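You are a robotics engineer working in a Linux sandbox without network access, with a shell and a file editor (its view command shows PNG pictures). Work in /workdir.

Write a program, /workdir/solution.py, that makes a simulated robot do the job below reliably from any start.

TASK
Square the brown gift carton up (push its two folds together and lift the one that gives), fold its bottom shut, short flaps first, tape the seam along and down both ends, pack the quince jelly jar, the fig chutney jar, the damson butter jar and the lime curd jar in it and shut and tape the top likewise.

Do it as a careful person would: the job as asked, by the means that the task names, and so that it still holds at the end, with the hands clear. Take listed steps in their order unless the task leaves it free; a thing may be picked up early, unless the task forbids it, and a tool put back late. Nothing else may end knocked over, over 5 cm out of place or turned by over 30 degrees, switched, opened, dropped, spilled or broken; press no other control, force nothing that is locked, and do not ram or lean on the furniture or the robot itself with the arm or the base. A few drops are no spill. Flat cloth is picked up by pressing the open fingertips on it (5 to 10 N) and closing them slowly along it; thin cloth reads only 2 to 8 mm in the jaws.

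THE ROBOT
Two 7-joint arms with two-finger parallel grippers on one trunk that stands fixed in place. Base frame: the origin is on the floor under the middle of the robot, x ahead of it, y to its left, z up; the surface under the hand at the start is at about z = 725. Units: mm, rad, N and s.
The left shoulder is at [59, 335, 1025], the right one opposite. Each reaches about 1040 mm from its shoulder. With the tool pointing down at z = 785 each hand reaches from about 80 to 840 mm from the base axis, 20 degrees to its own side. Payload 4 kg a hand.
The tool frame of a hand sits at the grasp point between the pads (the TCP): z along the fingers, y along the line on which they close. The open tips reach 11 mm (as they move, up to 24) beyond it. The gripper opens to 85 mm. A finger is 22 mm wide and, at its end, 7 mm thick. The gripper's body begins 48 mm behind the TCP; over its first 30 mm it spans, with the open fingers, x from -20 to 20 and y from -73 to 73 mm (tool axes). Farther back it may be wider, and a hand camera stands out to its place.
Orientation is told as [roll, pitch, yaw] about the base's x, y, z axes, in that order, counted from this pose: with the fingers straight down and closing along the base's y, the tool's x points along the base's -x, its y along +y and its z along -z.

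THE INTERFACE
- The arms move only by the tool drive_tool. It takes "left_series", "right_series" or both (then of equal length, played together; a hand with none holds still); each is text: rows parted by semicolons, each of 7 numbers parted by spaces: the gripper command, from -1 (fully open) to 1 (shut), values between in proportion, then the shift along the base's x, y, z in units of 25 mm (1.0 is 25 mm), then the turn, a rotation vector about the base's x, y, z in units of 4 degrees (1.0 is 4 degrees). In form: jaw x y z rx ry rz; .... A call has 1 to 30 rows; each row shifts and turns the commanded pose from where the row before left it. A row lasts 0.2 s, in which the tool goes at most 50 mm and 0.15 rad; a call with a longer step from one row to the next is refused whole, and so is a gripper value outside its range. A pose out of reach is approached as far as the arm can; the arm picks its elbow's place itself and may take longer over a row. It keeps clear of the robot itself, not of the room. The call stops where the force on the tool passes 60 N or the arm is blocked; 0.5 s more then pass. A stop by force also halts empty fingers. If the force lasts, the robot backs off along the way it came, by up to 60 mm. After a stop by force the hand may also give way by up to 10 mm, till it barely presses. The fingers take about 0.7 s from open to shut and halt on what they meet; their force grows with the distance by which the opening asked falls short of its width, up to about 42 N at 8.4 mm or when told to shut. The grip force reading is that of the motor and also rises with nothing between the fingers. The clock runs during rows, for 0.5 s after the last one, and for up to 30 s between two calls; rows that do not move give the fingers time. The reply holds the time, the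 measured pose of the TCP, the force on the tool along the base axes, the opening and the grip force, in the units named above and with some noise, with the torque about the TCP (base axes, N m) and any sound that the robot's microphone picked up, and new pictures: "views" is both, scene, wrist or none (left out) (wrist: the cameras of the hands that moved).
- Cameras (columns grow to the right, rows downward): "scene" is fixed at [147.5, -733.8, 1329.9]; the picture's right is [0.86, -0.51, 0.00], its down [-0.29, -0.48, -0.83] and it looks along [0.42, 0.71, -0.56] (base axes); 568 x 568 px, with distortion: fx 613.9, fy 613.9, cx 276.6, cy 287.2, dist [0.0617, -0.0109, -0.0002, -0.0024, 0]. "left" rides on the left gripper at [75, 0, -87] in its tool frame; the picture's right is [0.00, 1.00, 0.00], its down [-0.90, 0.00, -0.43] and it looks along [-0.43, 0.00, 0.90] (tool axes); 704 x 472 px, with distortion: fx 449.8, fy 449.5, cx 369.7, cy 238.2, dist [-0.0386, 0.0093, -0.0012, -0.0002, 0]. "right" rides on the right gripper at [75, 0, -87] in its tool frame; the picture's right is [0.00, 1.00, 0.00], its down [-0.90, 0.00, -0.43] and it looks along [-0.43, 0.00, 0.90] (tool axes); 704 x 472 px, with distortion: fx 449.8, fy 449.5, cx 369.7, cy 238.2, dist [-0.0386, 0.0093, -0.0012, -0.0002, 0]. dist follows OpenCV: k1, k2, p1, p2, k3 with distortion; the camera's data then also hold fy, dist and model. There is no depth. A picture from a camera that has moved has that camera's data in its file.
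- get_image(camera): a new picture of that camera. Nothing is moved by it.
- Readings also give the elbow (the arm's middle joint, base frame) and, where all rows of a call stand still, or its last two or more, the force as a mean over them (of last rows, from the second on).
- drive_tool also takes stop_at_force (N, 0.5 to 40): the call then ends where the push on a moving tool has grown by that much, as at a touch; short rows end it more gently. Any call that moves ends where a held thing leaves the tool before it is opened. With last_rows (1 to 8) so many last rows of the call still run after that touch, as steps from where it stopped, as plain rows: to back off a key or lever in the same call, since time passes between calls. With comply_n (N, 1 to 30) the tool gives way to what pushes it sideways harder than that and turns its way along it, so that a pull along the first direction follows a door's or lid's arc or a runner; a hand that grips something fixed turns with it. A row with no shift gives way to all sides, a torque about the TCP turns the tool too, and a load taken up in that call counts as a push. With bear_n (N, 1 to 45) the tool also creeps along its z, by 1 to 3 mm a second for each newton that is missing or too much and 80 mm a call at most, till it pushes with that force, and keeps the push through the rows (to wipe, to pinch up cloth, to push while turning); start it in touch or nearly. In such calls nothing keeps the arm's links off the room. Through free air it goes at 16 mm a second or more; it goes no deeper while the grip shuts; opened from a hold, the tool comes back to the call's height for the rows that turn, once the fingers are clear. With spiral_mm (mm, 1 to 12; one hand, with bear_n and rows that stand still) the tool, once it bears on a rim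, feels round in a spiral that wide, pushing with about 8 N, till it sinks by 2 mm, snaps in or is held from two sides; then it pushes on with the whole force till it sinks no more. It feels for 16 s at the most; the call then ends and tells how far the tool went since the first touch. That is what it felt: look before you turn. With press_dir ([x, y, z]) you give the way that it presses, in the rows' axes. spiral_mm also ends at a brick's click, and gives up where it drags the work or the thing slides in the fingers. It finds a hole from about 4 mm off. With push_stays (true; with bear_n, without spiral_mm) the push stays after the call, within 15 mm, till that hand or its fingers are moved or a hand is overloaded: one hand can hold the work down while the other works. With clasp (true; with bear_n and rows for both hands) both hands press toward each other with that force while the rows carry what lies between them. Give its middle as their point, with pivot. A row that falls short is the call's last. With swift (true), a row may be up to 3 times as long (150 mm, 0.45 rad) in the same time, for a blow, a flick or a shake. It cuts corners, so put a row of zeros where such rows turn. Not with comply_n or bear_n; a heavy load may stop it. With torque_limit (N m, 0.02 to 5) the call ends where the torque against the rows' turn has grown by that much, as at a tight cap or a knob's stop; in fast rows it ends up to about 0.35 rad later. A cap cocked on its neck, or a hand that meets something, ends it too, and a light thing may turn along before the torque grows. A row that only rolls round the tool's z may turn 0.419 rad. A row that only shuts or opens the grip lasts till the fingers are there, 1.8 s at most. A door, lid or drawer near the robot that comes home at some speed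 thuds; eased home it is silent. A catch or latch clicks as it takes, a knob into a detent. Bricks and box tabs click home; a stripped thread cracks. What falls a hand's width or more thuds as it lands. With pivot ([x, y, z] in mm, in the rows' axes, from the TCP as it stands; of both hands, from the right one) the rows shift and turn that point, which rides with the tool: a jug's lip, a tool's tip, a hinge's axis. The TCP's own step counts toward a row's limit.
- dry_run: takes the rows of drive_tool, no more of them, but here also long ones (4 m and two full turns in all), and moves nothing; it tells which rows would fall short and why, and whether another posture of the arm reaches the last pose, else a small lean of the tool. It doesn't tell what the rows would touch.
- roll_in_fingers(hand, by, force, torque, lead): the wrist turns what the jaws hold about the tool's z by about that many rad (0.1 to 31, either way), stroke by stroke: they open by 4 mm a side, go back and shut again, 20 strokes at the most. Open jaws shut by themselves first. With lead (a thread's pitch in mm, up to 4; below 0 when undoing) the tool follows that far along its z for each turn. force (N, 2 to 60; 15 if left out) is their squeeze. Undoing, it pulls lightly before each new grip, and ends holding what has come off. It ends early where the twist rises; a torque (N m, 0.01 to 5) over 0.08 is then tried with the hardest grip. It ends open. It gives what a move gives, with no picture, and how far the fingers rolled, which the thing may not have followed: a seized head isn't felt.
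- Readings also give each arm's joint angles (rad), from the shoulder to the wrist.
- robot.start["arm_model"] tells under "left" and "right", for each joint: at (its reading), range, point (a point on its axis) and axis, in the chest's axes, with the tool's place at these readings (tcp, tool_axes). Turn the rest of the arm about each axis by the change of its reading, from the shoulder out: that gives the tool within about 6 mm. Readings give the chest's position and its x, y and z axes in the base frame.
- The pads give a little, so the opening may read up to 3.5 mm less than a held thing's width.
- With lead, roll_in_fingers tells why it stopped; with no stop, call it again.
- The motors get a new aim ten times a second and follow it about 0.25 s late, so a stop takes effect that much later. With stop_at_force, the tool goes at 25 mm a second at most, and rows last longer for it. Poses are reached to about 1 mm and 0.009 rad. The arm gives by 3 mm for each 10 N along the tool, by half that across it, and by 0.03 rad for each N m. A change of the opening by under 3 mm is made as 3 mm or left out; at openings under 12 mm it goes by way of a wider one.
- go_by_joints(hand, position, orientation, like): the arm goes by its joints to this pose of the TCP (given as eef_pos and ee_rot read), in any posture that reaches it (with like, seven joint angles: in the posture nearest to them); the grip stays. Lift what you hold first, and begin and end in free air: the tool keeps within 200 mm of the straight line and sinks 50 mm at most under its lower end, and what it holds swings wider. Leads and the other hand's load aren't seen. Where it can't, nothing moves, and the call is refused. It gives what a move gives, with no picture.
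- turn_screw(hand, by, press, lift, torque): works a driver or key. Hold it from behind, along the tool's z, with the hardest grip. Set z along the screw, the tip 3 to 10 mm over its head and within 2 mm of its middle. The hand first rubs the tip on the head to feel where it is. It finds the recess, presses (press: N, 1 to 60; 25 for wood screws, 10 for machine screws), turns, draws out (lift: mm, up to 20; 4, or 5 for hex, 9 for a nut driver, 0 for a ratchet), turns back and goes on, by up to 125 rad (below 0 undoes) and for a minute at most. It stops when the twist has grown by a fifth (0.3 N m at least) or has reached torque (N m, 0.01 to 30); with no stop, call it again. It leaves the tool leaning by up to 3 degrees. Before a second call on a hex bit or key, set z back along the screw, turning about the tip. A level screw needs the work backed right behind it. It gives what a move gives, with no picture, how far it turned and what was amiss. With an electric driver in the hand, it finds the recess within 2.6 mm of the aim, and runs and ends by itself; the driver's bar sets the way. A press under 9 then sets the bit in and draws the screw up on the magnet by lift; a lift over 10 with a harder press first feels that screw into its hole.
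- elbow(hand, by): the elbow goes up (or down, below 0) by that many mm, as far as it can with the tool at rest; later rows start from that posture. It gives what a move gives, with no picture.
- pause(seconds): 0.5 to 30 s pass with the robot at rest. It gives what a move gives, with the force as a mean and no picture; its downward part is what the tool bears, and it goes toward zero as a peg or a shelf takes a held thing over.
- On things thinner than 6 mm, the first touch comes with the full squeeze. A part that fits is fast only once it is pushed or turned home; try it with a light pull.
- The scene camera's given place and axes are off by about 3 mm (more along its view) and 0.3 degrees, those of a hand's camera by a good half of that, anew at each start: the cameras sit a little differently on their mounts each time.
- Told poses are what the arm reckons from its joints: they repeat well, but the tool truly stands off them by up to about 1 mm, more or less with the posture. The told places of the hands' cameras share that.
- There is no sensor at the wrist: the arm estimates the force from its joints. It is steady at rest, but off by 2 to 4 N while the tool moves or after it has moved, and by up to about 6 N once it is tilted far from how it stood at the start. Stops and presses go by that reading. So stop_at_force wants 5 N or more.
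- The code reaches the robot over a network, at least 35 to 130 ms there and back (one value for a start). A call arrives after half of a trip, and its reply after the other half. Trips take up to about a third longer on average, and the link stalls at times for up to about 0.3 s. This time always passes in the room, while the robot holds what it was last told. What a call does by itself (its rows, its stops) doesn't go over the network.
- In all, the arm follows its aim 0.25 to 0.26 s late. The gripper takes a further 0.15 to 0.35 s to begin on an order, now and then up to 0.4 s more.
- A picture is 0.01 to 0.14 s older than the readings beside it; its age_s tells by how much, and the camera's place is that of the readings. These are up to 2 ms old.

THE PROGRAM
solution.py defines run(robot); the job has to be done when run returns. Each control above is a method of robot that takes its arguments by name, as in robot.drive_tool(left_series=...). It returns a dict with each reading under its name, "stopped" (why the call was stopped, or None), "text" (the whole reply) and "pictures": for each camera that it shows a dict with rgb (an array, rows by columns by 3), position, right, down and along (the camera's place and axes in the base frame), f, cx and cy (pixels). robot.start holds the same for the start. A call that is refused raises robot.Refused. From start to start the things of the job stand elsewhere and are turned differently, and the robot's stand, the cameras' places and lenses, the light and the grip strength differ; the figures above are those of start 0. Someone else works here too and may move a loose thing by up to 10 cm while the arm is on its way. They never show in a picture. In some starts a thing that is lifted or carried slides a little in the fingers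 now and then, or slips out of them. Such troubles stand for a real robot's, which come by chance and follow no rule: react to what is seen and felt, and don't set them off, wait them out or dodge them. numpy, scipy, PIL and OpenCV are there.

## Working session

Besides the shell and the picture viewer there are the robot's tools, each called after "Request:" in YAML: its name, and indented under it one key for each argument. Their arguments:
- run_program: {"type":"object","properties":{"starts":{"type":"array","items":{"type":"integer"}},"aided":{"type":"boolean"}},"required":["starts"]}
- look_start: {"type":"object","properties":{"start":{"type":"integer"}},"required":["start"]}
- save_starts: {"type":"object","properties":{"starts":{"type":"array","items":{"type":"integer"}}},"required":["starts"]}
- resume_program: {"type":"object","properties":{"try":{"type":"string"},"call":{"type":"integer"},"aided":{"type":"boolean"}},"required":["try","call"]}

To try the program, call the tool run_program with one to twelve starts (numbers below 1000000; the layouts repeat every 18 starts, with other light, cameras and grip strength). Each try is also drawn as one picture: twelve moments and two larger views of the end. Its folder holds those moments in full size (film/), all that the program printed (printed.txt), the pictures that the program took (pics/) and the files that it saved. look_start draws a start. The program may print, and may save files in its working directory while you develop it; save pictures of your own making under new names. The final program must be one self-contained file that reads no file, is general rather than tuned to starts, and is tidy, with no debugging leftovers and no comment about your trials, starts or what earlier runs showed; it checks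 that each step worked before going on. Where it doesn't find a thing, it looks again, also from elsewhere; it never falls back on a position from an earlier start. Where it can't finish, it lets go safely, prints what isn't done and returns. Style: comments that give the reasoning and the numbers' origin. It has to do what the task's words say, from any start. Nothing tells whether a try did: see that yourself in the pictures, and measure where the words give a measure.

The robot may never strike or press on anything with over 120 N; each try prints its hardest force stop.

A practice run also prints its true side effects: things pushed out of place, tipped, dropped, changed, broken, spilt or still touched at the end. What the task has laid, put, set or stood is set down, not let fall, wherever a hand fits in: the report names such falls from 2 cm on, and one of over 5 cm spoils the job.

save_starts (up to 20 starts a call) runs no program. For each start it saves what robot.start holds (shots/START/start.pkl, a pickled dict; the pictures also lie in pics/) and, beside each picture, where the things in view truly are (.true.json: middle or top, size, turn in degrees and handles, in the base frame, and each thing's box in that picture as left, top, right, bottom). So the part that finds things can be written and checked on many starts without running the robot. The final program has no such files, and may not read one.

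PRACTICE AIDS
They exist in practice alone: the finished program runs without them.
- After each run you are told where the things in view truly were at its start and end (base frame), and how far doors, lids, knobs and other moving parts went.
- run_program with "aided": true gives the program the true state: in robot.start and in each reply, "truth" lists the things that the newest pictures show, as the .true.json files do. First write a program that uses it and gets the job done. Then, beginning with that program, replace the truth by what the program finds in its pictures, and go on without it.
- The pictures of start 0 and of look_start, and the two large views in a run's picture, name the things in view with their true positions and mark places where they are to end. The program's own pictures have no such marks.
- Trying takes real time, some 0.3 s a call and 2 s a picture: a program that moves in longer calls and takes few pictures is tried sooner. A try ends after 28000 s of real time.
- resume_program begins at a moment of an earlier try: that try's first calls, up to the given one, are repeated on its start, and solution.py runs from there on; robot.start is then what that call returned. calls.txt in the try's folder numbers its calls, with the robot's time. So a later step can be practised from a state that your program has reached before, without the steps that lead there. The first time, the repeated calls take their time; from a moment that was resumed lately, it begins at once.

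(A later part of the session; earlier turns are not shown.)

```bash
cd /workdir; sed -n '/== tape ..bottom/,/== turn_over/p' runs/049_start2/log.txt | grep -v "^find\|^flaps" | sed -e 's/ L(4[0-9,-]*)//' | cut -c1-170 | sed -n '5,60p'; echo; tail -22 runs/049_start15/log.txt | cut -c1-140; for s in 1 2; do for e in bottom top; do sed -n "/== tape ..$e/,/== turn_over/p" runs/049_start$s/log.txt | grep -o "rip\|snap" | uniq -c | tr '\n' ' '; echo; done; done
```

```text
[137] 313 take_gun:661 F-1,2,11 w51.6 R*(455,-548,877) F-2,-0,2 w85.2 Ty-0.29
[138] 315 take_gun:663 F-1,2,11 w51.6 R*(430,-566,815) F-1,0,-0 w50.0 Ty-0.12
[139] 317 take_gun:664 F-1,2,11 w51.6 R*(429,-566,754) F-2,-0,1 w50.0 Ty-0.39
[140] 319 take_gun:665 F-1,2,11 w51.6 R*(430,-567,754) F-2,-0,1 w22.0 Ty-0.54
[141] 325 take_gun:667 F-1,2,11 w51.6 R*(482,-526,954) F-3,2,0 w22.0 Ty0.36
[142] 328 take_gun:667 F-1,2,11 w51.6 R*(500,-420,1051) F-2,1,1 w22.0 Ty-0.05
[143] 330 roll_tape:691 F-1,2,11 w51.6 R*(655,-208,1136) F-2,3,-0 w22.0 Ty-0.08
[144] 332 roll_tape:692 F-1,2,11 w51.6 R*(656,-207,1031) F-1,3,1 w22.0 Ty-0.1
[145] 334 roll_tape:695 F-1,2,11 w51.6 R*(648,-207,1031) F-1,2,-1 w22.0 Ty-0.19
[146] 335 roll_tape:695 F-1,2,11 w51.6 R*(644,-208,1031) F2,2,-1 w22.0 Ty-0.52
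[147] 336 roll_tape:695 F-1,2,11 w51.6 R*(642,-208,1031) F2,2,-0 w22.0 Ty-0.68 heard: rip
[148] 337 roll_tape:695 F-1,2,11 w51.6 R*(640,-209,1032) F2,1,0 w22.4 Ty-0.76
[149] 338 roll_tape:695 F-1,2,11 w51.6 R*(637,-209,1032) F2,2,0 w22.8 Ty-0.86
[150] 339 roll_tape:699 F-1,2,11 w51.6 R*(637,-208,1044) F1,1,1 w22.8 Ty-0.71 heard: rip
[151] 341 roll_tape:699 F-1,2,11 w51.6 R*(636,-208,1056) F1,2,1 w22.8 Ty-0.75
[152] 342 roll_tape:699 F-2,2,11 w51.6 R*(636,-208,1065) F2,3,0 w22.8 Ty-0.72 heard: rip
[153] 347 roll_tape:700 F-1,2,10 w51.6 R*(583,-205,1099) F-0,3,9 w22.0 Ty0.0
[154] 349 roll_tape:702 F-1,2,10 w51.6 R*(568,-205,1099) F0,3,9 w22.0 Ty0.08 heard: rip
[155] 350 roll_tape:702 F-1,2,10 w51.6 R*(542,-204,1099) F-0,3,10 w22.0 Ty-0.01 heard: rip
[156] 352 roll_tape:702 F-1,2,10 w51.6 R*(517,-203,1099) F-2,2,9 w22.0 Ty0.2 heard: rip
[157] 356 roll_tape:706 L*(396,-138,921) F1,0,-1 w0.0 R(517,-203,1099) F-1,2,9 w22.0 Ty0.1
[158] 357 roll_tape:707 L*(396,-138,920) F1,1,-2 w0.0 R(517,-203,1099) F-1,2,9 w22.0 Ty0.1
[159] 358 roll_tape:707 L*(396,-138,918) F1,1,-2 w0.0 R(517,-203,1099) F-1,2,9 w22.0 Ty0.1
[160] 359 roll_tape:707 L*(396,-138,916) F1,1,-2 w0.0 R(517,-203,1099) F-1,2,9 w22.0 Ty0.08
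[161] 360 roll_tape:707 L*(396,-138,916) F1,1,-2 w0.0 R(517,-203,1099) F-1,2,9 w22.0 Ty0.09
[162] 361 roll_tape:707 L*(396,-138,915) F1,1,1 w0.0 R(517,-203,1099) F-1,2,9 w22.0 Ty0.08
[163] 362 roll_tape:707 L*(396,-138,915) F1,1,4 w0.0 R(517,-203,1099) F-1,2,9 w22.0 Ty0.09
[164] 363 roll_tape:707 L*(396,-138,915) F1,2,5 w0.0 R(517,-203,1099) F-1,2,9 w22.0 Ty0.09
[165] 364 roll_tape:707 L*(396,-138,915) F0,2,8 w0.0 R(517,-203,1099) F-1,2,9 w22.0 Ty0.08
[166] 365 roll_tape:707 L*(396,-138,915) F0,2,10 w0.0 R(517,-203,1099) F-1,2,9 w22.0 Ty0.06
[167] 368 roll_tape:710 L(396,-139,915) F0,1,10 w0.0 R*(441,-200,1100) F-0,3,11 w22.0 Ty-0.43 heard: rip
[168] 372 roll_tape:710 L(396,-139,915) F0,1,10 w0.0 R*(367,-197,1085) F-2,3,9 w22.4 Ty-0.78 heard: rip
[169] 374 roll_tape:710 L(396,-139,915) F0,1,10 w0.0 R*(311,-196,1068) F-1,3,9 w22.4 Ty-1.16 heard: rip, rip
[170] 378 roll_tape:710 L(396,-139,915) F0,1,10 w0.0 R*(247,-193,1036) F-4,3,5 w22.4 Ty-0.83 heard: rip, rip
[171] 381 roll_tape:710 L(396,-139,915) F0,1,10 w0.0 R*(200,-192,994) F-1,2,4 w22.4 Ty-0.99 heard: rip
[172] 384 roll_tape:711 L(399,-139,915) F3,0,9 w0.0 R*(185,-191,979) F-5,2,-1 w22.0 Ty0.33 heard: rip
[173] 385 roll_tape:713 L(399,-139,915) F3,0,9 w0.0 R*(186,-191,964) F-8,3,-1 w22.0 Ty0.53 heard: rip
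[174] 386 roll_tape:713 L(399,-139,915) F3,0,9 w0.0 R*(186,-192,951) F-7,2,-0 w22.4 Ty0.46 heard: rip
[175] 393 roll_tape:714 L(399,-139,915) F2,1,9 w0.0 R*(307,-196,1056) F-3,2,1 w22.0 Ty0.02
[176] 394 roll_tape:717 L(399,-139,915) F3,1,9 w0.0 R*(310,-196,1055) F-4,2,1 w22.0 Ty0.16 heard: snap
[177] 395 roll_tape:720 L(399,-139,915) F3,0,8 w0.0 R*(290,-195,1134) F-2,2,-0 w22.0 Ty-0.05
[178] 396 roll_tape:721 L*(399,-73,984) F2,2,-3 w0.0 R(289,-195,1134) F-2,3,-0 w22.0 Ty-0.03
[179] 401 put_gun_back:673 L(399,-74,984) F2,2,-2 w0.0 R*(482,-528,862) F-2,3,-1 w22.0 Ty-0.03
[180] 407 put_gun_back:675 L(399,-74,984) F2,2,-2 w0.0 R*(431,-569,754) F-0,0,1 w22.0 Ty0.12
[181] 409 put_gun_back:676 L(399,-74,984) F2,1,-2 w0.0 R*(430,-569,754) F-1,-0,-1 w49.6 Ty0.0
[182] 412 put_gun_back:677 L(399,-74,984) F3,1,-2 w0.0 R*(431,-568,952) F-1,0,0 w49.6 Ty-0.21
[183] 414 rest:420 L(399,-74,984) F3,1,-2 w0.0 R*(480,-431,1078) F-0,0,-1 w49.6 Ty-0.21
[184] 419 rest:420 L(399,-74,984) F3,1,-3 w0.0 R*(480,-430,1080) F-1,0,0 w49.6 Ty-0.22
[185] 421 rest:421 L*(450,151,1080) F0,2,-2 w0.0 R(480,-430,1079) F-1,0,0 w49.6 Ty-0.27
[186] 426 rest:421 L*(450,150,1080) F-0,1,-2 w0.0 R(480,-430,1079) F-1,0,0 w49.6 Ty-0.28
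[187] 428 tape:728 F0,1,-2 w0.0 R*(459,-231,1081) F-0,-1,0 w85.2 Ty-0.34
== turn_over [] 187

[116] 257 fold:630 L*(455,-198,896) F0,-1,8 w85.7 R(490,-363,963) F-0,0,0 w0.0 Ty-0.19
[117] 262 fold:632 L(455,-197,895) F0,0,6 w85.7 R*(491,-262,922) F3,1,7 w0.0 Ty0.16
[118] 263 fold:634 L(455,-198,895) F1,0,6 w85.7 R*(491,-262,921) F3,2,7 w0.0 Ty0.18
[119] 264 fold:634 L(455,-198,895) F0,0,6 w85.7 R*(491,-262,919) F4,1,6 w0.0 Ty0.14
[120] 265 fold:634 L(455,-198,895) F1,-0,6 w85.7 R*(491,-262,919) F2,2,10 w0.0 Ty0.19
[121] 266 fold:634 L(455,-198,895) F0,-0,6 w85.7 R*(491,-262,919) F1,2,13 w0.0 Ty0.19
[122] 267 fold:634 L(455,-198,895) F0,-0,6 w85.7 R*(491,-262,919) F1,2,15 w0.0 Ty0.22
[123] 268 fold:634 L(455,-198,895) F1,0,6 w85.7 R*(491,-262,919) F1,0,19 w0.0 Ty0.2
[124] 269 fold:634 L(455,-198,895) F1,-0,6 w85.7 R*(491,-262,919) F-0,1,22 w0.0 Ty0.25
[125] 271 fold:645 L*(454,-170,998) F0,1,0 w85.1 R(491,-261,919) F-0,1,22 w0.0 Ty0.25
[126] 278 fold:647 L*(395,-61,1023) F-1,0,0 w76.4 R(492,-261,919) F-0,1,23 w0.0 Ty0.26
[127] 281 fold:647 L*(404,-137,968) F-0,0,2 w76.4 R(492,-262,919) F-0,1,23 w0.0 Ty0.27
[128] 285 fold:650 L*(404,-222,924) F1,1,6 w50.7 R(492,-262,919) F-1,-1,22 w0.0 Ty0.22
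[129] 286 fold:652 L*(404,-221,922) F0,-0,6 w50.7 R(492,-262,919) F-0,-1,22 w0.0 Ty0.23
[130] 287 fold:652 L*(404,-222,921) F-1,-0,6 w50.7 R(492,-262,919) F-1,-1,22 w0.0 Ty0.21
[131] 288 fold:652 L*(403,-222,919) F1,0,5 w50.7 R(492,-262,919) F-0,-1,22 w0.0 Ty0.22
[132] 289 fold:652 L*(403,-222,918) F1,1,5 w50.7 R(492,-262,919) F-0,-1,22 w0.0 Ty0.23
[133] 290 fold:652 L*(404,-222,916) F0,-0,5 w50.7 R(492,-262,919) F-1,-0,22 w0.0 Ty0.21
[134] 291 fold:652 L*(404,-222,916) F-1,1,7 w50.7 R(492,-262,919) F-0,-0,22 w0.0 Ty0.21
[135] 292 fold:652 L*(404,-222,916) F0,1,8 w50.7 R(492,-262,919) F-0,-0,22 w0.0 Ty0.22
[136] 293 fold:652 L*(403,-222,916) F0,1,9 w51.1 R(492,-262,919) F-0,-0,22 w0.0 Ty0.22
TROUBLE the left hand does not feel the long flaps
     16 rip       1 snap 
     16 rip       1 snap 
     16 rip       1 snap 
     13 rip       1 snap 
```

View /workdir/runs/049_start2/film.png

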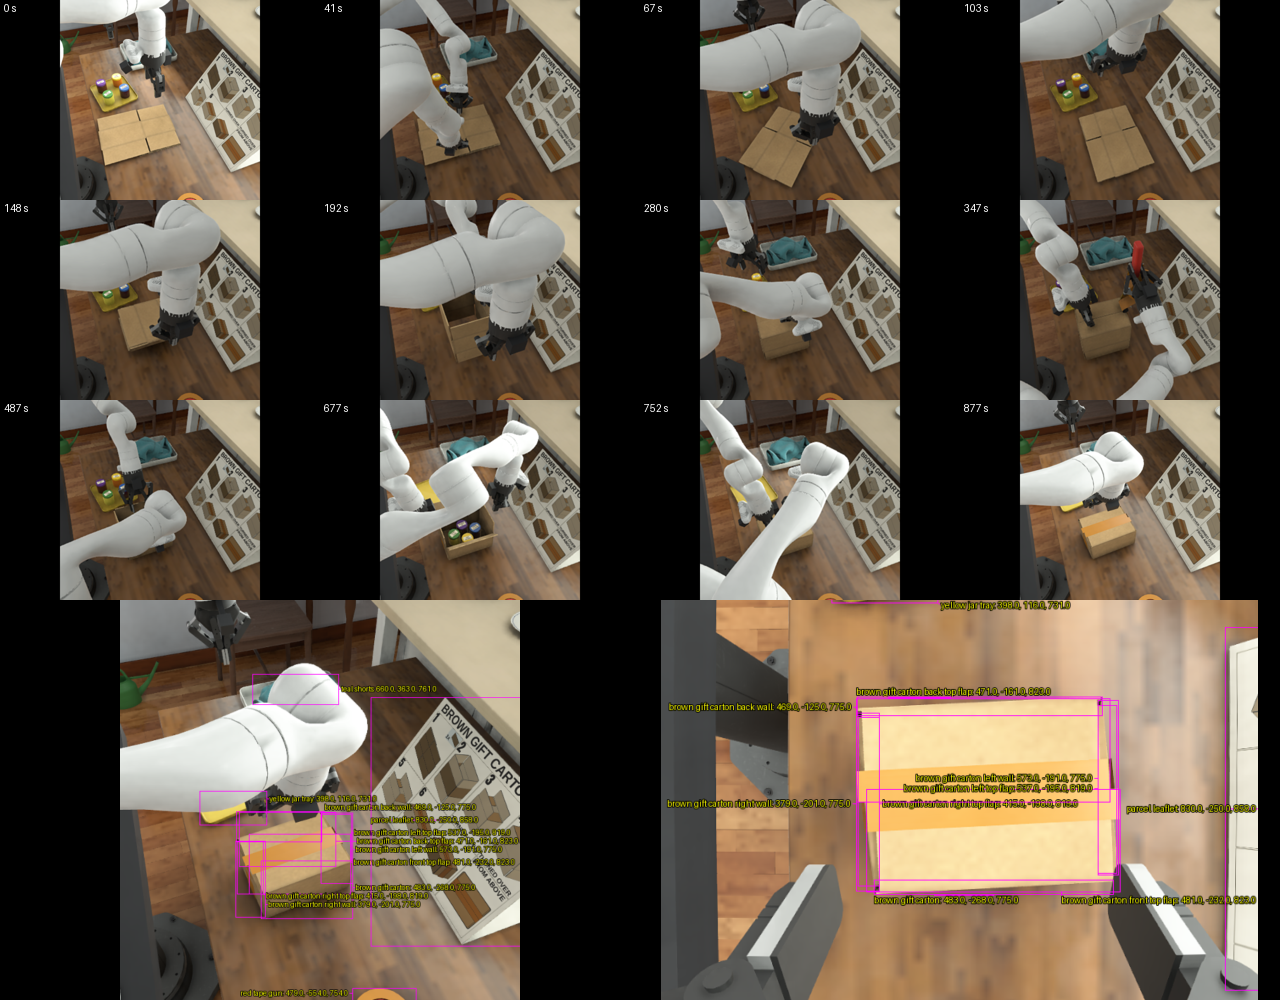

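```bash
cd /workdir; ls; ls src dev; cat mk.sh; wc -l src/*; cat src/a_core.py
```

```text
__pycache__
dev
mk.sh
pics
runs
shots
solution.py
src
start0
tmp
dev:
e1.py
e10.py
e11.py
e12.py
e13.py
e14.py
e15.py
e16.py
e17.py
e18.py
e19.py
e2.py
e20.py
e21.py
e22.py
e23.py
e24.py
e25.py
e26.py
e27.py
e28.py
e29.py
e3.py
e30.py
e31.py
e4.py
e5.py
e6.py
e7.py
e8.py
e9.py
ed.py
kin0.py
kin1.py
lib0.py
lib1.py
mont.py
p1.py
p2.py
p2b.py
p3.py
rd.py
sv.py
t1.py
t10.py
t11.py
t12.py
t2.py
t3.py
t4.py
t5.py
t6.py
t7.py
t8.py
t9.py
vis0.py

src:
a_core.py
b_things.py
d_eyes.py
dev_survey.py
dev_truth.py
e_steps.py
#!/bin/bash
# mk.sh 'python tail'
cd /workdir/src; cat a_core.py b_things.py $(ls c_vision.py 2>/dev/null) d_eyes.py e_steps.py $(ls f_run.py 2>/dev/null) dev_truth.py > ../solution.py; echo "$1" >> ../solution.py; python -m py_compile ../solution.py
  280 src/a_core.py
   26 src/b_things.py
   62 src/d_eyes.py
   14 src/dev_survey.py
   81 src/dev_truth.py
  434 src/e_steps.py
  897 total
"""Square up a flat gift carton, tape its bottom, pack four jars, and tape its top.

Units are mm, degrees and N unless a name says otherwise; positions are in the base frame.
The carton is worked at one station between the arms, its seam running away from the robot:
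the left hand works its near and left side, the right hand its far and right side.
"""
import re
from collections import namedtuple

import cv2
import numpy as np
from scipy.spatial.transform import Rotation

# ---------------------------------------------------------------- geometry

EX, EY, UP = np.eye(3)
DOWN = np.diag([-1.0, 1.0, -1.0])  # tool axes with the fingers down, closing along y
HANDS = ("left", "right")
SIDE = {"left": 1, "right": -1}


class Trouble(Exception):
    """A step did not work; the message says what was seen or felt."""


class Slip(Trouble):
    """What a hand carried has left it."""


def vec(*values):
    return np.array(values, float)


def unit(v):
    return v / np.linalg.norm(v)


def sin(degrees):
    return np.sin(np.radians(degrees))


def cos(degrees):
    return np.cos(np.radians(degrees))


def turn(axis, degrees):
    return Rotation.from_rotvec(axis * np.radians(degrees)).as_matrix()


def heading(v):
    return np.degrees(np.arctan2(v[1], v[0]))


def wrap(degrees, period=360.0):
    return (degrees + period / 2) % period - period / 2


def at_height(p, z):
    return vec(p[0], p[1], z)


def flat_distance(a, b):
    return np.hypot(a[0] - b[0], a[1] - b[1])


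def yawed(degrees):
    """Fingers down; at 0 the hand's camera is on the side toward the robot."""
    return turn(UP, degrees) @ DOWN


def leaning(side, lean, yaw):
    """Fingers down at this yaw, then the wrist leant to the left (side +1) or right (-1)."""
    return turn(EX, -side * lean) @ yawed(yaw)


def tip(side, opening=0.0):
    """The edge of the fingertips on the camera's side (+1) or the other (-1), in tool axes.

    The fingers are 22 wide and swing on 57 mm links: their ends lie 24 beyond the TCP
    when shut and 11 when fully open.
    """
    return vec(11 * side, 0, 57 * np.sqrt(1 - (opening / 114 - 0.103) ** 2) - 32.7)


class Frame:
    """Where a thing is on the level: its origin and its turn about the vertical."""

    def __init__(self, origin, yaw):
        self.origin, self.yaw, self.axes = vec(*origin), yaw, turn(UP, yaw)

    def at(self, x, y, z=0.0):
        return self.origin + self.axes @ vec(x, y, z)

    def waypoint(self, point, axes, part=np.zeros(3), opening=None):
        """The waypoint that brings a part of the hand to a point; point and axes in this frame."""
        axes = self.axes @ axes
        return self.at(*point) - axes @ part, axes, opening


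# ---------------------------------------------------------------- the arms

OPEN, SHUT = 85.0, 0.0
CAMERA = vec(75, 0, -87)  # in tool axes
# Resting places beside the station, and joint angles that reach them with the elbow up and
# a little outward. Every step starts from this posture, so that the arm, which picks its
# elbow's place itself, goes through the step clear of its joint limits and of the other arm.
REST = {"left": vec(450, 150, 1080), "right": vec(480, -430, 1080)}
POSTURE = {"left": (-0.17, 0.42, -0.92, 1.39, 0.33, 1.49, 2.40),
           "right": (-0.97, 0.57, -1.29, 1.38, 0.55, 1.58, 2.87)}


class Arms:
    """Moves the hands through waypoints (position, axes[, opening]); None keeps a part as it is."""

    def __init__(self, robot):
        self.robot = robot
        self.reading = robot.start
        self.opening = {hand: min(OPEN, self.width(hand)) for hand in HANDS}
        self.aim = {hand: self.pose(hand) for hand in HANDS}
        self.sounds = []

    def pose(self, hand):
        axes = Rotation.from_euler("xyz", self.reading[hand + "_ee_rot"]).as_matrix() @ DOWN
        return vec(*self.reading[hand + "_eef_pos"]), axes

    def force(self, hand):
        return vec(*self.reading[hand + "_force"])

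    def torque(self, hand):
        return vec(*self.reading[hand + "_wrist_torque"])

    def width(self, hand):
        return self.reading[hand + "_grip_width"]

    def note(self, reply):
        self.reading = reply
        for heard in re.findall(r"^heard: (.*)$", reply["text"], re.M):
            self.sounds += heard.split(", ")
        return reply

    def settle(self, *hands):
        """Count the next moves from where these hands really are. Only for hands in free air."""
        for hand in hands:
            self.aim[hand] = self.pose(hand)

    def _rows(self, paths, step, swing):
        """Cut the waypoints into rows of at most step mm and swing rad, as absolute poses."""
        now = {hand: (*self.aim[hand], self.opening[hand]) for hand in paths}
        rows = []
        for points in zip(*paths.values()):
            goal, shift, spin = {}, {}, {}
            for hand, point in zip(paths, points):
                goal[hand] = tuple(old if new is None else new
                                   for old, new in zip(now[hand], (*point, None)))
                shift[hand] = goal[hand][0] - now[hand][0]
                spin[hand] = Rotation.from_matrix(goal[hand][1] @ now[hand][1].T).as_rotvec()
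            count = int(np.ceil(max(max(np.linalg.norm(shift[hand]) / step,
                                        np.linalg.norm(spin[hand]) / swing, 0.5)
                                    for hand in paths) - 1e-6))
            for k in range(1, count + 1):
                rows.append({hand: (now[hand][0] + shift[hand] * k / count,
                                    Rotation.from_rotvec(spin[hand] * k / count).as_matrix() @ now[hand][1],
                                    goal[hand][2]) for hand in paths})
            now = goal
        return rows

    def _series(self, hand, rows):
        text, (p, axes) = [], self.aim[hand]
        for row in rows:
            q, next_axes, opening = row[hand]
            spin = Rotation.from_matrix(next_axes @ axes.T).as_rotvec(degrees=True)
            numbers = (1 - 2 * opening / OPEN, *((q - p) / 25), *(spin / 4))
            text.append(" ".join(f"{n:.4f}" for n in numbers))
            p, axes = q, next_axes
        return ";".join(text)

    def move(self, left=None, right=None, step=40.0, swing=0.14, rest=0, carrying=(), **options):
        """Play the waypoints, then stand still for rest rows. True if stop_at_force ended it.

        The robot also stops where it believes that a held thing has left a hand. That counts
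        only for the hands named in carrying: fingers that leave a flap set it off as well.
        """
        paths = {hand: path for hand, path in zip(HANDS, (left, right)) if path}
        rows = self._rows(paths, step, swing)
        rows += rows[-1:] * rest
        false_alarms = 0
        while rows:
            now, rows = rows[:30], rows[30:]
            series = {hand + "_series": self._series(hand, now) for hand in paths}
            try:
                reply = self.note(self.robot.drive_tool(**series, **options))
            except self.robot.Refused as refusal:
                raise Trouble(f"a move was refused: {refusal}") from None
            why = reply["stopped"]
            where = re.search(r"stopped in row (\d+)(?: \((\w+) hand\))?", reply["text"])
            done = min(int(where[1]), len(now)) if why and where else len(now)
            for hand in paths:
                self.aim[hand], self.opening[hand] = now[done - 1][hand][:2], now[done - 1][hand][2]
            if not why:
                continue
            # After a stop the robot counts from the measured poses, which ends an idle hand's press.
            pressing = {hand: [self.aim[hand]] for hand in HANDS if hand not in paths
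                        and np.linalg.norm(self.aim[hand][0] - self.pose(hand)[0]) > 1.5}
            self.settle(*HANDS)
            if "as much as was asked" not in why and "left the tool" not in why:
                raise Trouble(f"a move was stopped: {why}")
            if pressing:
                self.move(**pressing)
            if "as much as was asked" in why:
                return True
            false_alarms += 1
            if where and where[2] in carrying or false_alarms > 5:
                raise Slip("what was carried left the hand")
            rows = now[done - 1:] + rows
            rows = self._rows({hand: [row[hand] for row in rows] for hand in paths}, step + 1, swing + 0.005)
        for hand in paths:
            if np.linalg.norm(self.pose(hand)[0] - self.aim[hand][0]) > 25:
                self.settle(hand)
                raise Trouble(f"the {hand} hand did not get to its aim")
        return False

    def go(self, hand, *waypoints, **options):
        return self.move(**{hand: waypoints}, **options)

    def both(self, waypoint, stages, **options):
        """Move both hands alike: waypoint(side, *stage) gives each hand's part in each stage."""
        return self.move(**{hand: [waypoint(SIDE[hand], *stage) for stage in stages]
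                            for hand in HANDS}, **options)

    def shift(self, hand, by, **options):
        return self.go(hand, (self.aim[hand][0] + by, None), **options)

    def withdraw(self, hand, distance):
        self.shift(hand, -self.aim[hand][1][:, 2] * distance)

    def press(self, hand, force, depth, unloaded=0.0):
        """Lower a hand, by no more than depth, till it bears down with this force.

        The reading is only steady at rest, hence the steps. The hand then keeps its aim
        below the surface, so the press lasts while the other hand works.
        """
        for _ in range(int(depth / 1.5)):
            if self.force(hand)[2] - unloaded >= force:
                break
            self.shift(hand, -1.5 * UP, rest=1)
        return self.force(hand)[2] - unloaded

    def grip(self, hand, opening):
        """Drive the jaws to an opening and return the width that they end at."""
        self.go(hand, (None, None, opening), rest=3)
        return self.width(hand)

    def wait(self, seconds):
        self.note(self.robot.pause(seconds=seconds))

    def rest(self, hand, yaw):
        """Take a hand that is in free air to its resting place and posture, at this yaw.

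        The left wrist reaches yaws from 0 to 270, the right one from 0 to -270.
        """
        p = self.aim[hand][0]
        self.go(hand, (at_height(p, max(p[2], 1000)), None), (REST[hand], None))
        like = [*POSTURE[hand][:6], POSTURE[hand][6] - float(np.radians(abs(yaw)))]
        try:
            self.note(self.robot.go_by_joints(hand=hand, position=REST[hand].tolist(), like=like,
                                              orientation=[0.0, 0.0, float(np.radians(wrap(yaw)))]))
        except self.robot.Refused as refusal:
            raise Trouble(f"the {hand} arm cannot reach its resting posture: {refusal}") from None
        self.settle(hand)

    def look(self, hand, camera_at, yaw, tilt):
        """A picture from a given place of the hand's camera, with the fingers open.

        The camera sits 25 degrees askew on the hand, so at that tilt it looks straight down.
        """
        axes = turn(UP, yaw) @ turn(EY, tilt) @ DOWN
        self.go(hand, (camera_at - axes @ CAMERA, axes, OPEN), rest=1, views="wrist")
        return self.reading["pictures"][hand]
```

```bash
cd /workdir; cat src/b_things.py src/d_eyes.py src/dev_truth.py
```

```text
# ---------------------------------------------------------------- the things, as measured

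TABLE = 725.0
# The carton. Its frame has x along the seam, away from the robot; sizes run from crease to
# crease in the middle of the board.
BOARD = 3.5
HALF_LENGTH, HALF_WIDTH, WALL, FLAP = 97.0, 72.0, 96.0, 71.0
CREASES = {"bottom": TABLE + 167, "top": TABLE + 98}  # height of the end that is being shut
# Lying flat it has x along its creases, toward the top flaps, and its short wall on the left.
FLAT_LONG, FLAT_SHORT, HALF_TUBE = 190.0, 140.0, 118.0
HALF_FLAT = (FLAT_LONG + FLAT_SHORT) / 2
# The jars, with the hue of each lid in degrees.
JARS = {"quince jelly": 54, "fig chutney": 275, "damson butter": 212, "lime curd": 130}
JAR_RADIUS, LID_HEIGHT = 25.0, TABLE + 66
# The tape gun lies on its side. Its frame has x from the handle to the head and z upward.
GUN_HEIGHT = TABLE + 29
HUB = vec(35, 10, 27)  # top of the red hub in the tape roll
# Discs (x, y, radius) that cover its outline.
GUN_DISCS = ((35, 10, 52), (110, -15, 25), (141, -51, 18), (-35, -10, 25), (-90, -17, 15), (-142, -17, 15))
ROLLER = vec(141.3, -51, 0)
HEEL = ROLLER - 29 * UP  # the end of the roller that lies on the table
GUN_GRIP = vec(-50, -18, 0)  # as near the head as the fingers fit
# Slanted pads touch a longer piece of the handle, and so hold a third more torque.
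HAND_ON_GUN = turn(EY, 20) @ yawed(180)


# ---------------------------------------------------------------- looking

# Further viewpoints for a thing that is not where it was expected, as shifts of the camera.
DETOURS = (vec(0, 0, 90), vec(-70, -70, 90), vec(60, 70, 90), vec(60, -90, 60), vec(-70, 70, 60))


class Eyes:
    """Finds things with the hands' cameras, always ending on a view from straight above."""

    def __init__(self, arms):
        self.arms = arms

    def above(self, what, find, near, height, hand="right", yaw=-90, tilt=25, aside=vec(0, 0, 0),
              detours=DETOURS):
        spot, detour, detours = near, None, list(detours)
        for _ in range(len(detours) + 4):
            camera_at = at_height(spot, height) + aside + (0 if detour is None else detour)
            camera_at[2] = min(camera_at[2], 1320)  # higher up the wrist cannot bend down enough
            found = find(self.arms.look(hand, camera_at, yaw, tilt))
            if found is None:
                if not detours:
                    break
                spot, detour = near, detours.pop(0)
            elif detour is None and flat_distance(found.origin, spot) < 40:
                return found
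            else:
                spot, detour = found.origin, None
        raise Trouble(f"{what} is not to be seen")

    def flat(self, near):
        return self.above("the flat carton", find_flat, near, 1270)

    def tube(self, near):
        return self.above("the opened carton", find_tube, near, 1250)

    def open_box(self, near, end):
        return self.above(f"the carton's open {end}", lambda view: find_open_box(view, end),
                          near, CREASES[end] + 380)

    def shut_box(self, near, end):
        return self.above(f"the carton's shut {end}", lambda view: find_shut_box(view, end),
                          near, CREASES[end] + 300)

    def held_box(self, near, end):
        """The left hand stands on the near half, so the camera keeps over the far half."""
        return self.above(f"the carton's shut {end}", lambda view: find_shut_box(view, end, held=True),
                          near, CREASES[end] + 270, aside=vec(60, 0, 0),
                          detours=(vec(15, -25, 50), vec(25, 15, -30)))

    def gun(self, near, height=1150):
        return self.above("the tape gun", find_gun, near, height, yaw=-180, tilt=15, aside=vec(25, 0, 0))

    def tray(self, near):
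        return self.above("the tray", find_tray, near, 1200, hand="left", yaw=90, tilt=18)

    def jar(self, name, near, yaw):
        """Seen from where the hand hangs over it, ready to take it at this yaw."""
        return self.above(f"the {name} jar", lambda view: find_jar(view, name), near, 975,
                          hand="left", yaw=yaw, tilt=0, aside=yawed(yaw) @ CAMERA * vec(1, 1, 0),
                          detours=[detour + 110 * UP for detour in DETOURS])


# ================= dev: truth in place of vision, logging =================
import pickle,time,builtins
P_='brown gift carton'; SEEN={}
_look=Arms.look
def look(self,hand,camera_at,yaw,tilt):
    v=_look(self,hand,camera_at,yaw,tilt); v['truth']={t['name']:t for t in self.reading.get('truth') or []}; return v
Arms.look=look
def t_flat(v):
    c=v['truth'].get(P_)
    if c: f=Frame(at_height(c['centre'],TABLE),wrap(c['yaw']+90)); return Frame(f.at(0,-70),f.yaw)
    c=v['truth'].get(P_+' left wall')
    if c: f=Frame(at_height(c['pivot'],TABLE),wrap(heading(c['axis'])+180)); return Frame(f.at(0,-25),f.yaw)
def t_tube(v):
    T=v['truth']; t=T[P_+' back bottom flap']; H=vec(*t['pivot']); yaw=wrap(heading(t['axis'])+90,180)
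    f=Frame(H,yaw); f=Frame(f.at(WALL/2,0),yaw); f.corner=np.degrees(np.arcsin(min(1,(H[2]-726.75)/144))); return f
def t_box(v,end,held=False):
    T=v['truth']; K=[f'{P_} {n} {end} flap' for n in('left','right','front','back')]
    P=[vec(*T[k]['pivot']) for k in K if k in T]
    f,b=(T.get(k) for k in K[2:])
    C=(vec(*f['pivot'])+vec(*b['pivot']))/2; r=Frame(C,wrap(heading(f['axis']),180))
    if len(P)==4: r=Frame(at_height(np.mean(P,0),C[2]),wrap(heading(P[1]-P[0]),180))
    r.flaps=[T[k]['now'] if k in T else None for k in K]; return r
def t_gun(v):
    g=v['truth'].get('red tape gun') or SEEN.get('red tape gun')
    if g: return Frame(g['centre'],g['yaw'])
def t_jar(v,name):
    j=v['truth'].get(name+' jar')
    if j: return Frame(at_height(j['centre'],LID_HEIGHT),0)
def t_tray(v):
    t=v['truth'].get('yellow jar tray')
    if t:
        f=Frame(t['centre'],0); g=Frame(t['centre'],t['yaw']); f.outline=np.array([g.at(*np.clip((170*cos(a),170*sin(a)),(-95,-100),(95,100))*(0.95 if a%90==45 else 1))[:2] for a in range(0,360,3)])
        f.jars={n:t_jar(v,n).origin for n in JARS if t_jar(v,n)}; return f
def t_shut(v,end,held=False):
    r=t_box(v,end); log('flaps',r.flaps)
    return r if min(f for f in r.flaps if f is not None)>80 else None
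TRUE=dict(find_flat=t_flat,find_tube=t_tube,find_open_box=t_box,find_shut_box=t_shut,find_gun=t_gun,find_jar=t_jar,find_tray=t_tray)
_n=[0]
def fmt(f): return 'None' if f is None else f"{np.round(f.origin,1).tolist()} {f.yaw:.1f} "+' '.join(f'{k}={np.round(v,1).tolist() if k!="jars" else len(v)}' for k,v in vars(f).items() if k not in('origin','yaw','axes','outline') and not(k=='flaps' and None in v))
def hook(name):
    real=globals().get(name)
    def f(v,*a,**k):
        _n[0]+=1; d=dict(v); d['rgb']=cv2.imencode('.png',v['rgb'][:,:,::-1])[1]; pickle.dump((name,a,k,d),open(f'look_{_n[0]:02d}.pkl','wb'))
        try: t=TRUE[name](v,*a,**k)
        except (KeyError,TypeError): t=None
        if real is None or name in USE_TRUTH: log(name,a,'true',fmt(t)); return t
        t0=time.time(); r=real(v,*a,**k)
        log(f'{_n[0]}',name,a,fmt(r),f'({time.time()-t0:.1f}s)',f'ERR {np.round(r.origin-t.origin,1).tolist()} {wrap(r.yaw-t.yaw):.1f} {getattr(t,"flaps","")}' if r and t else 'true '+fmt(t) if t else ''); return r
    globals()[name]=f
LOG=open('log.txt','w'); JL=open('joints.txt','w')
def log(*a): print(*a,file=LOG,flush=True)
class Counted:
    def __init__(s,r,k): s.r=r; s.k=k; s.start=r.start; s.Refused=r.Refused; s.T=SEEN
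    def __getattr__(s,name):
        def call(**kw):
            import sys
            s.k+=1; o=getattr(s.r,name)(**kw); fr=sys._getframe(1); where=''
            while fr:
                if isinstance(fr.f_locals.get('self'),Job): where=f'{fr.f_code.co_name}:{fr.f_lineno}'; break
                fr=fr.f_back
            i=lambda v:','.join(f'{x:.0f}' for x in v)
            extra=[l[:150] for l in o['text'].split('\n') if l and not l.startswith(('clock','left_','right_','chest','left joints allow','right joints allow','pictures','truth','taken','left joint','right joint'))]
            hs=[h for h in HANDS if h+'_series' in kw or kw.get('hand')==h]
            c=''
            for t in o.get('truth') or []: s.T[t['name']]=t
            if 'clock' in o: log(f"[{s.k}] {o['clock']:.0f} {where} "+' '.join(f"{h[0].upper()}{'*' if h in hs else ''}({i(o[h+'_eef_pos'])}) F{i(o[h+'_force'])} w{o[h+'_grip_width']:.1f}" for h in HANDS),f"Ty{o['right_wrist_torque'][1]}",*extra); print(s.k,where,*[i(np.degrees(o[h+'_joint angles'])) for h in HANDS],file=JL,flush=True) if 'clock' in o else 0
            return o
        return call
def dev_run(robot,steps,first=0,carton=None):
    for n in TRUE: hook(n)
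    r=Counted(robot,first); job=Job(r)
    if carton: carton(job)
    for name,*a in steps:
        log('==',name,a,r.k); print(name,a,'call',r.k,'t',job.arms.reading['clock'])
        try: getattr(job,name)(*a)
        except Trouble as e:
            print('TROUBLE',e); log('TROUBLE',e); robot.get_image(camera='scene'); return
ALL=[('survey',),('line_up',),('push_folds',),('stand_up',),('fold','bottom'),('tape','bottom'),('turn_over',),('spread_flaps',),
     ('pack','quince jelly',0,-37,270),('pack','fig chutney',0,37,90),('pack','damson butter',46,0,0),('pack','lime curd',-46,0,180),('fold','top'),('tape','top')]
USE_TRUTH=set()
```

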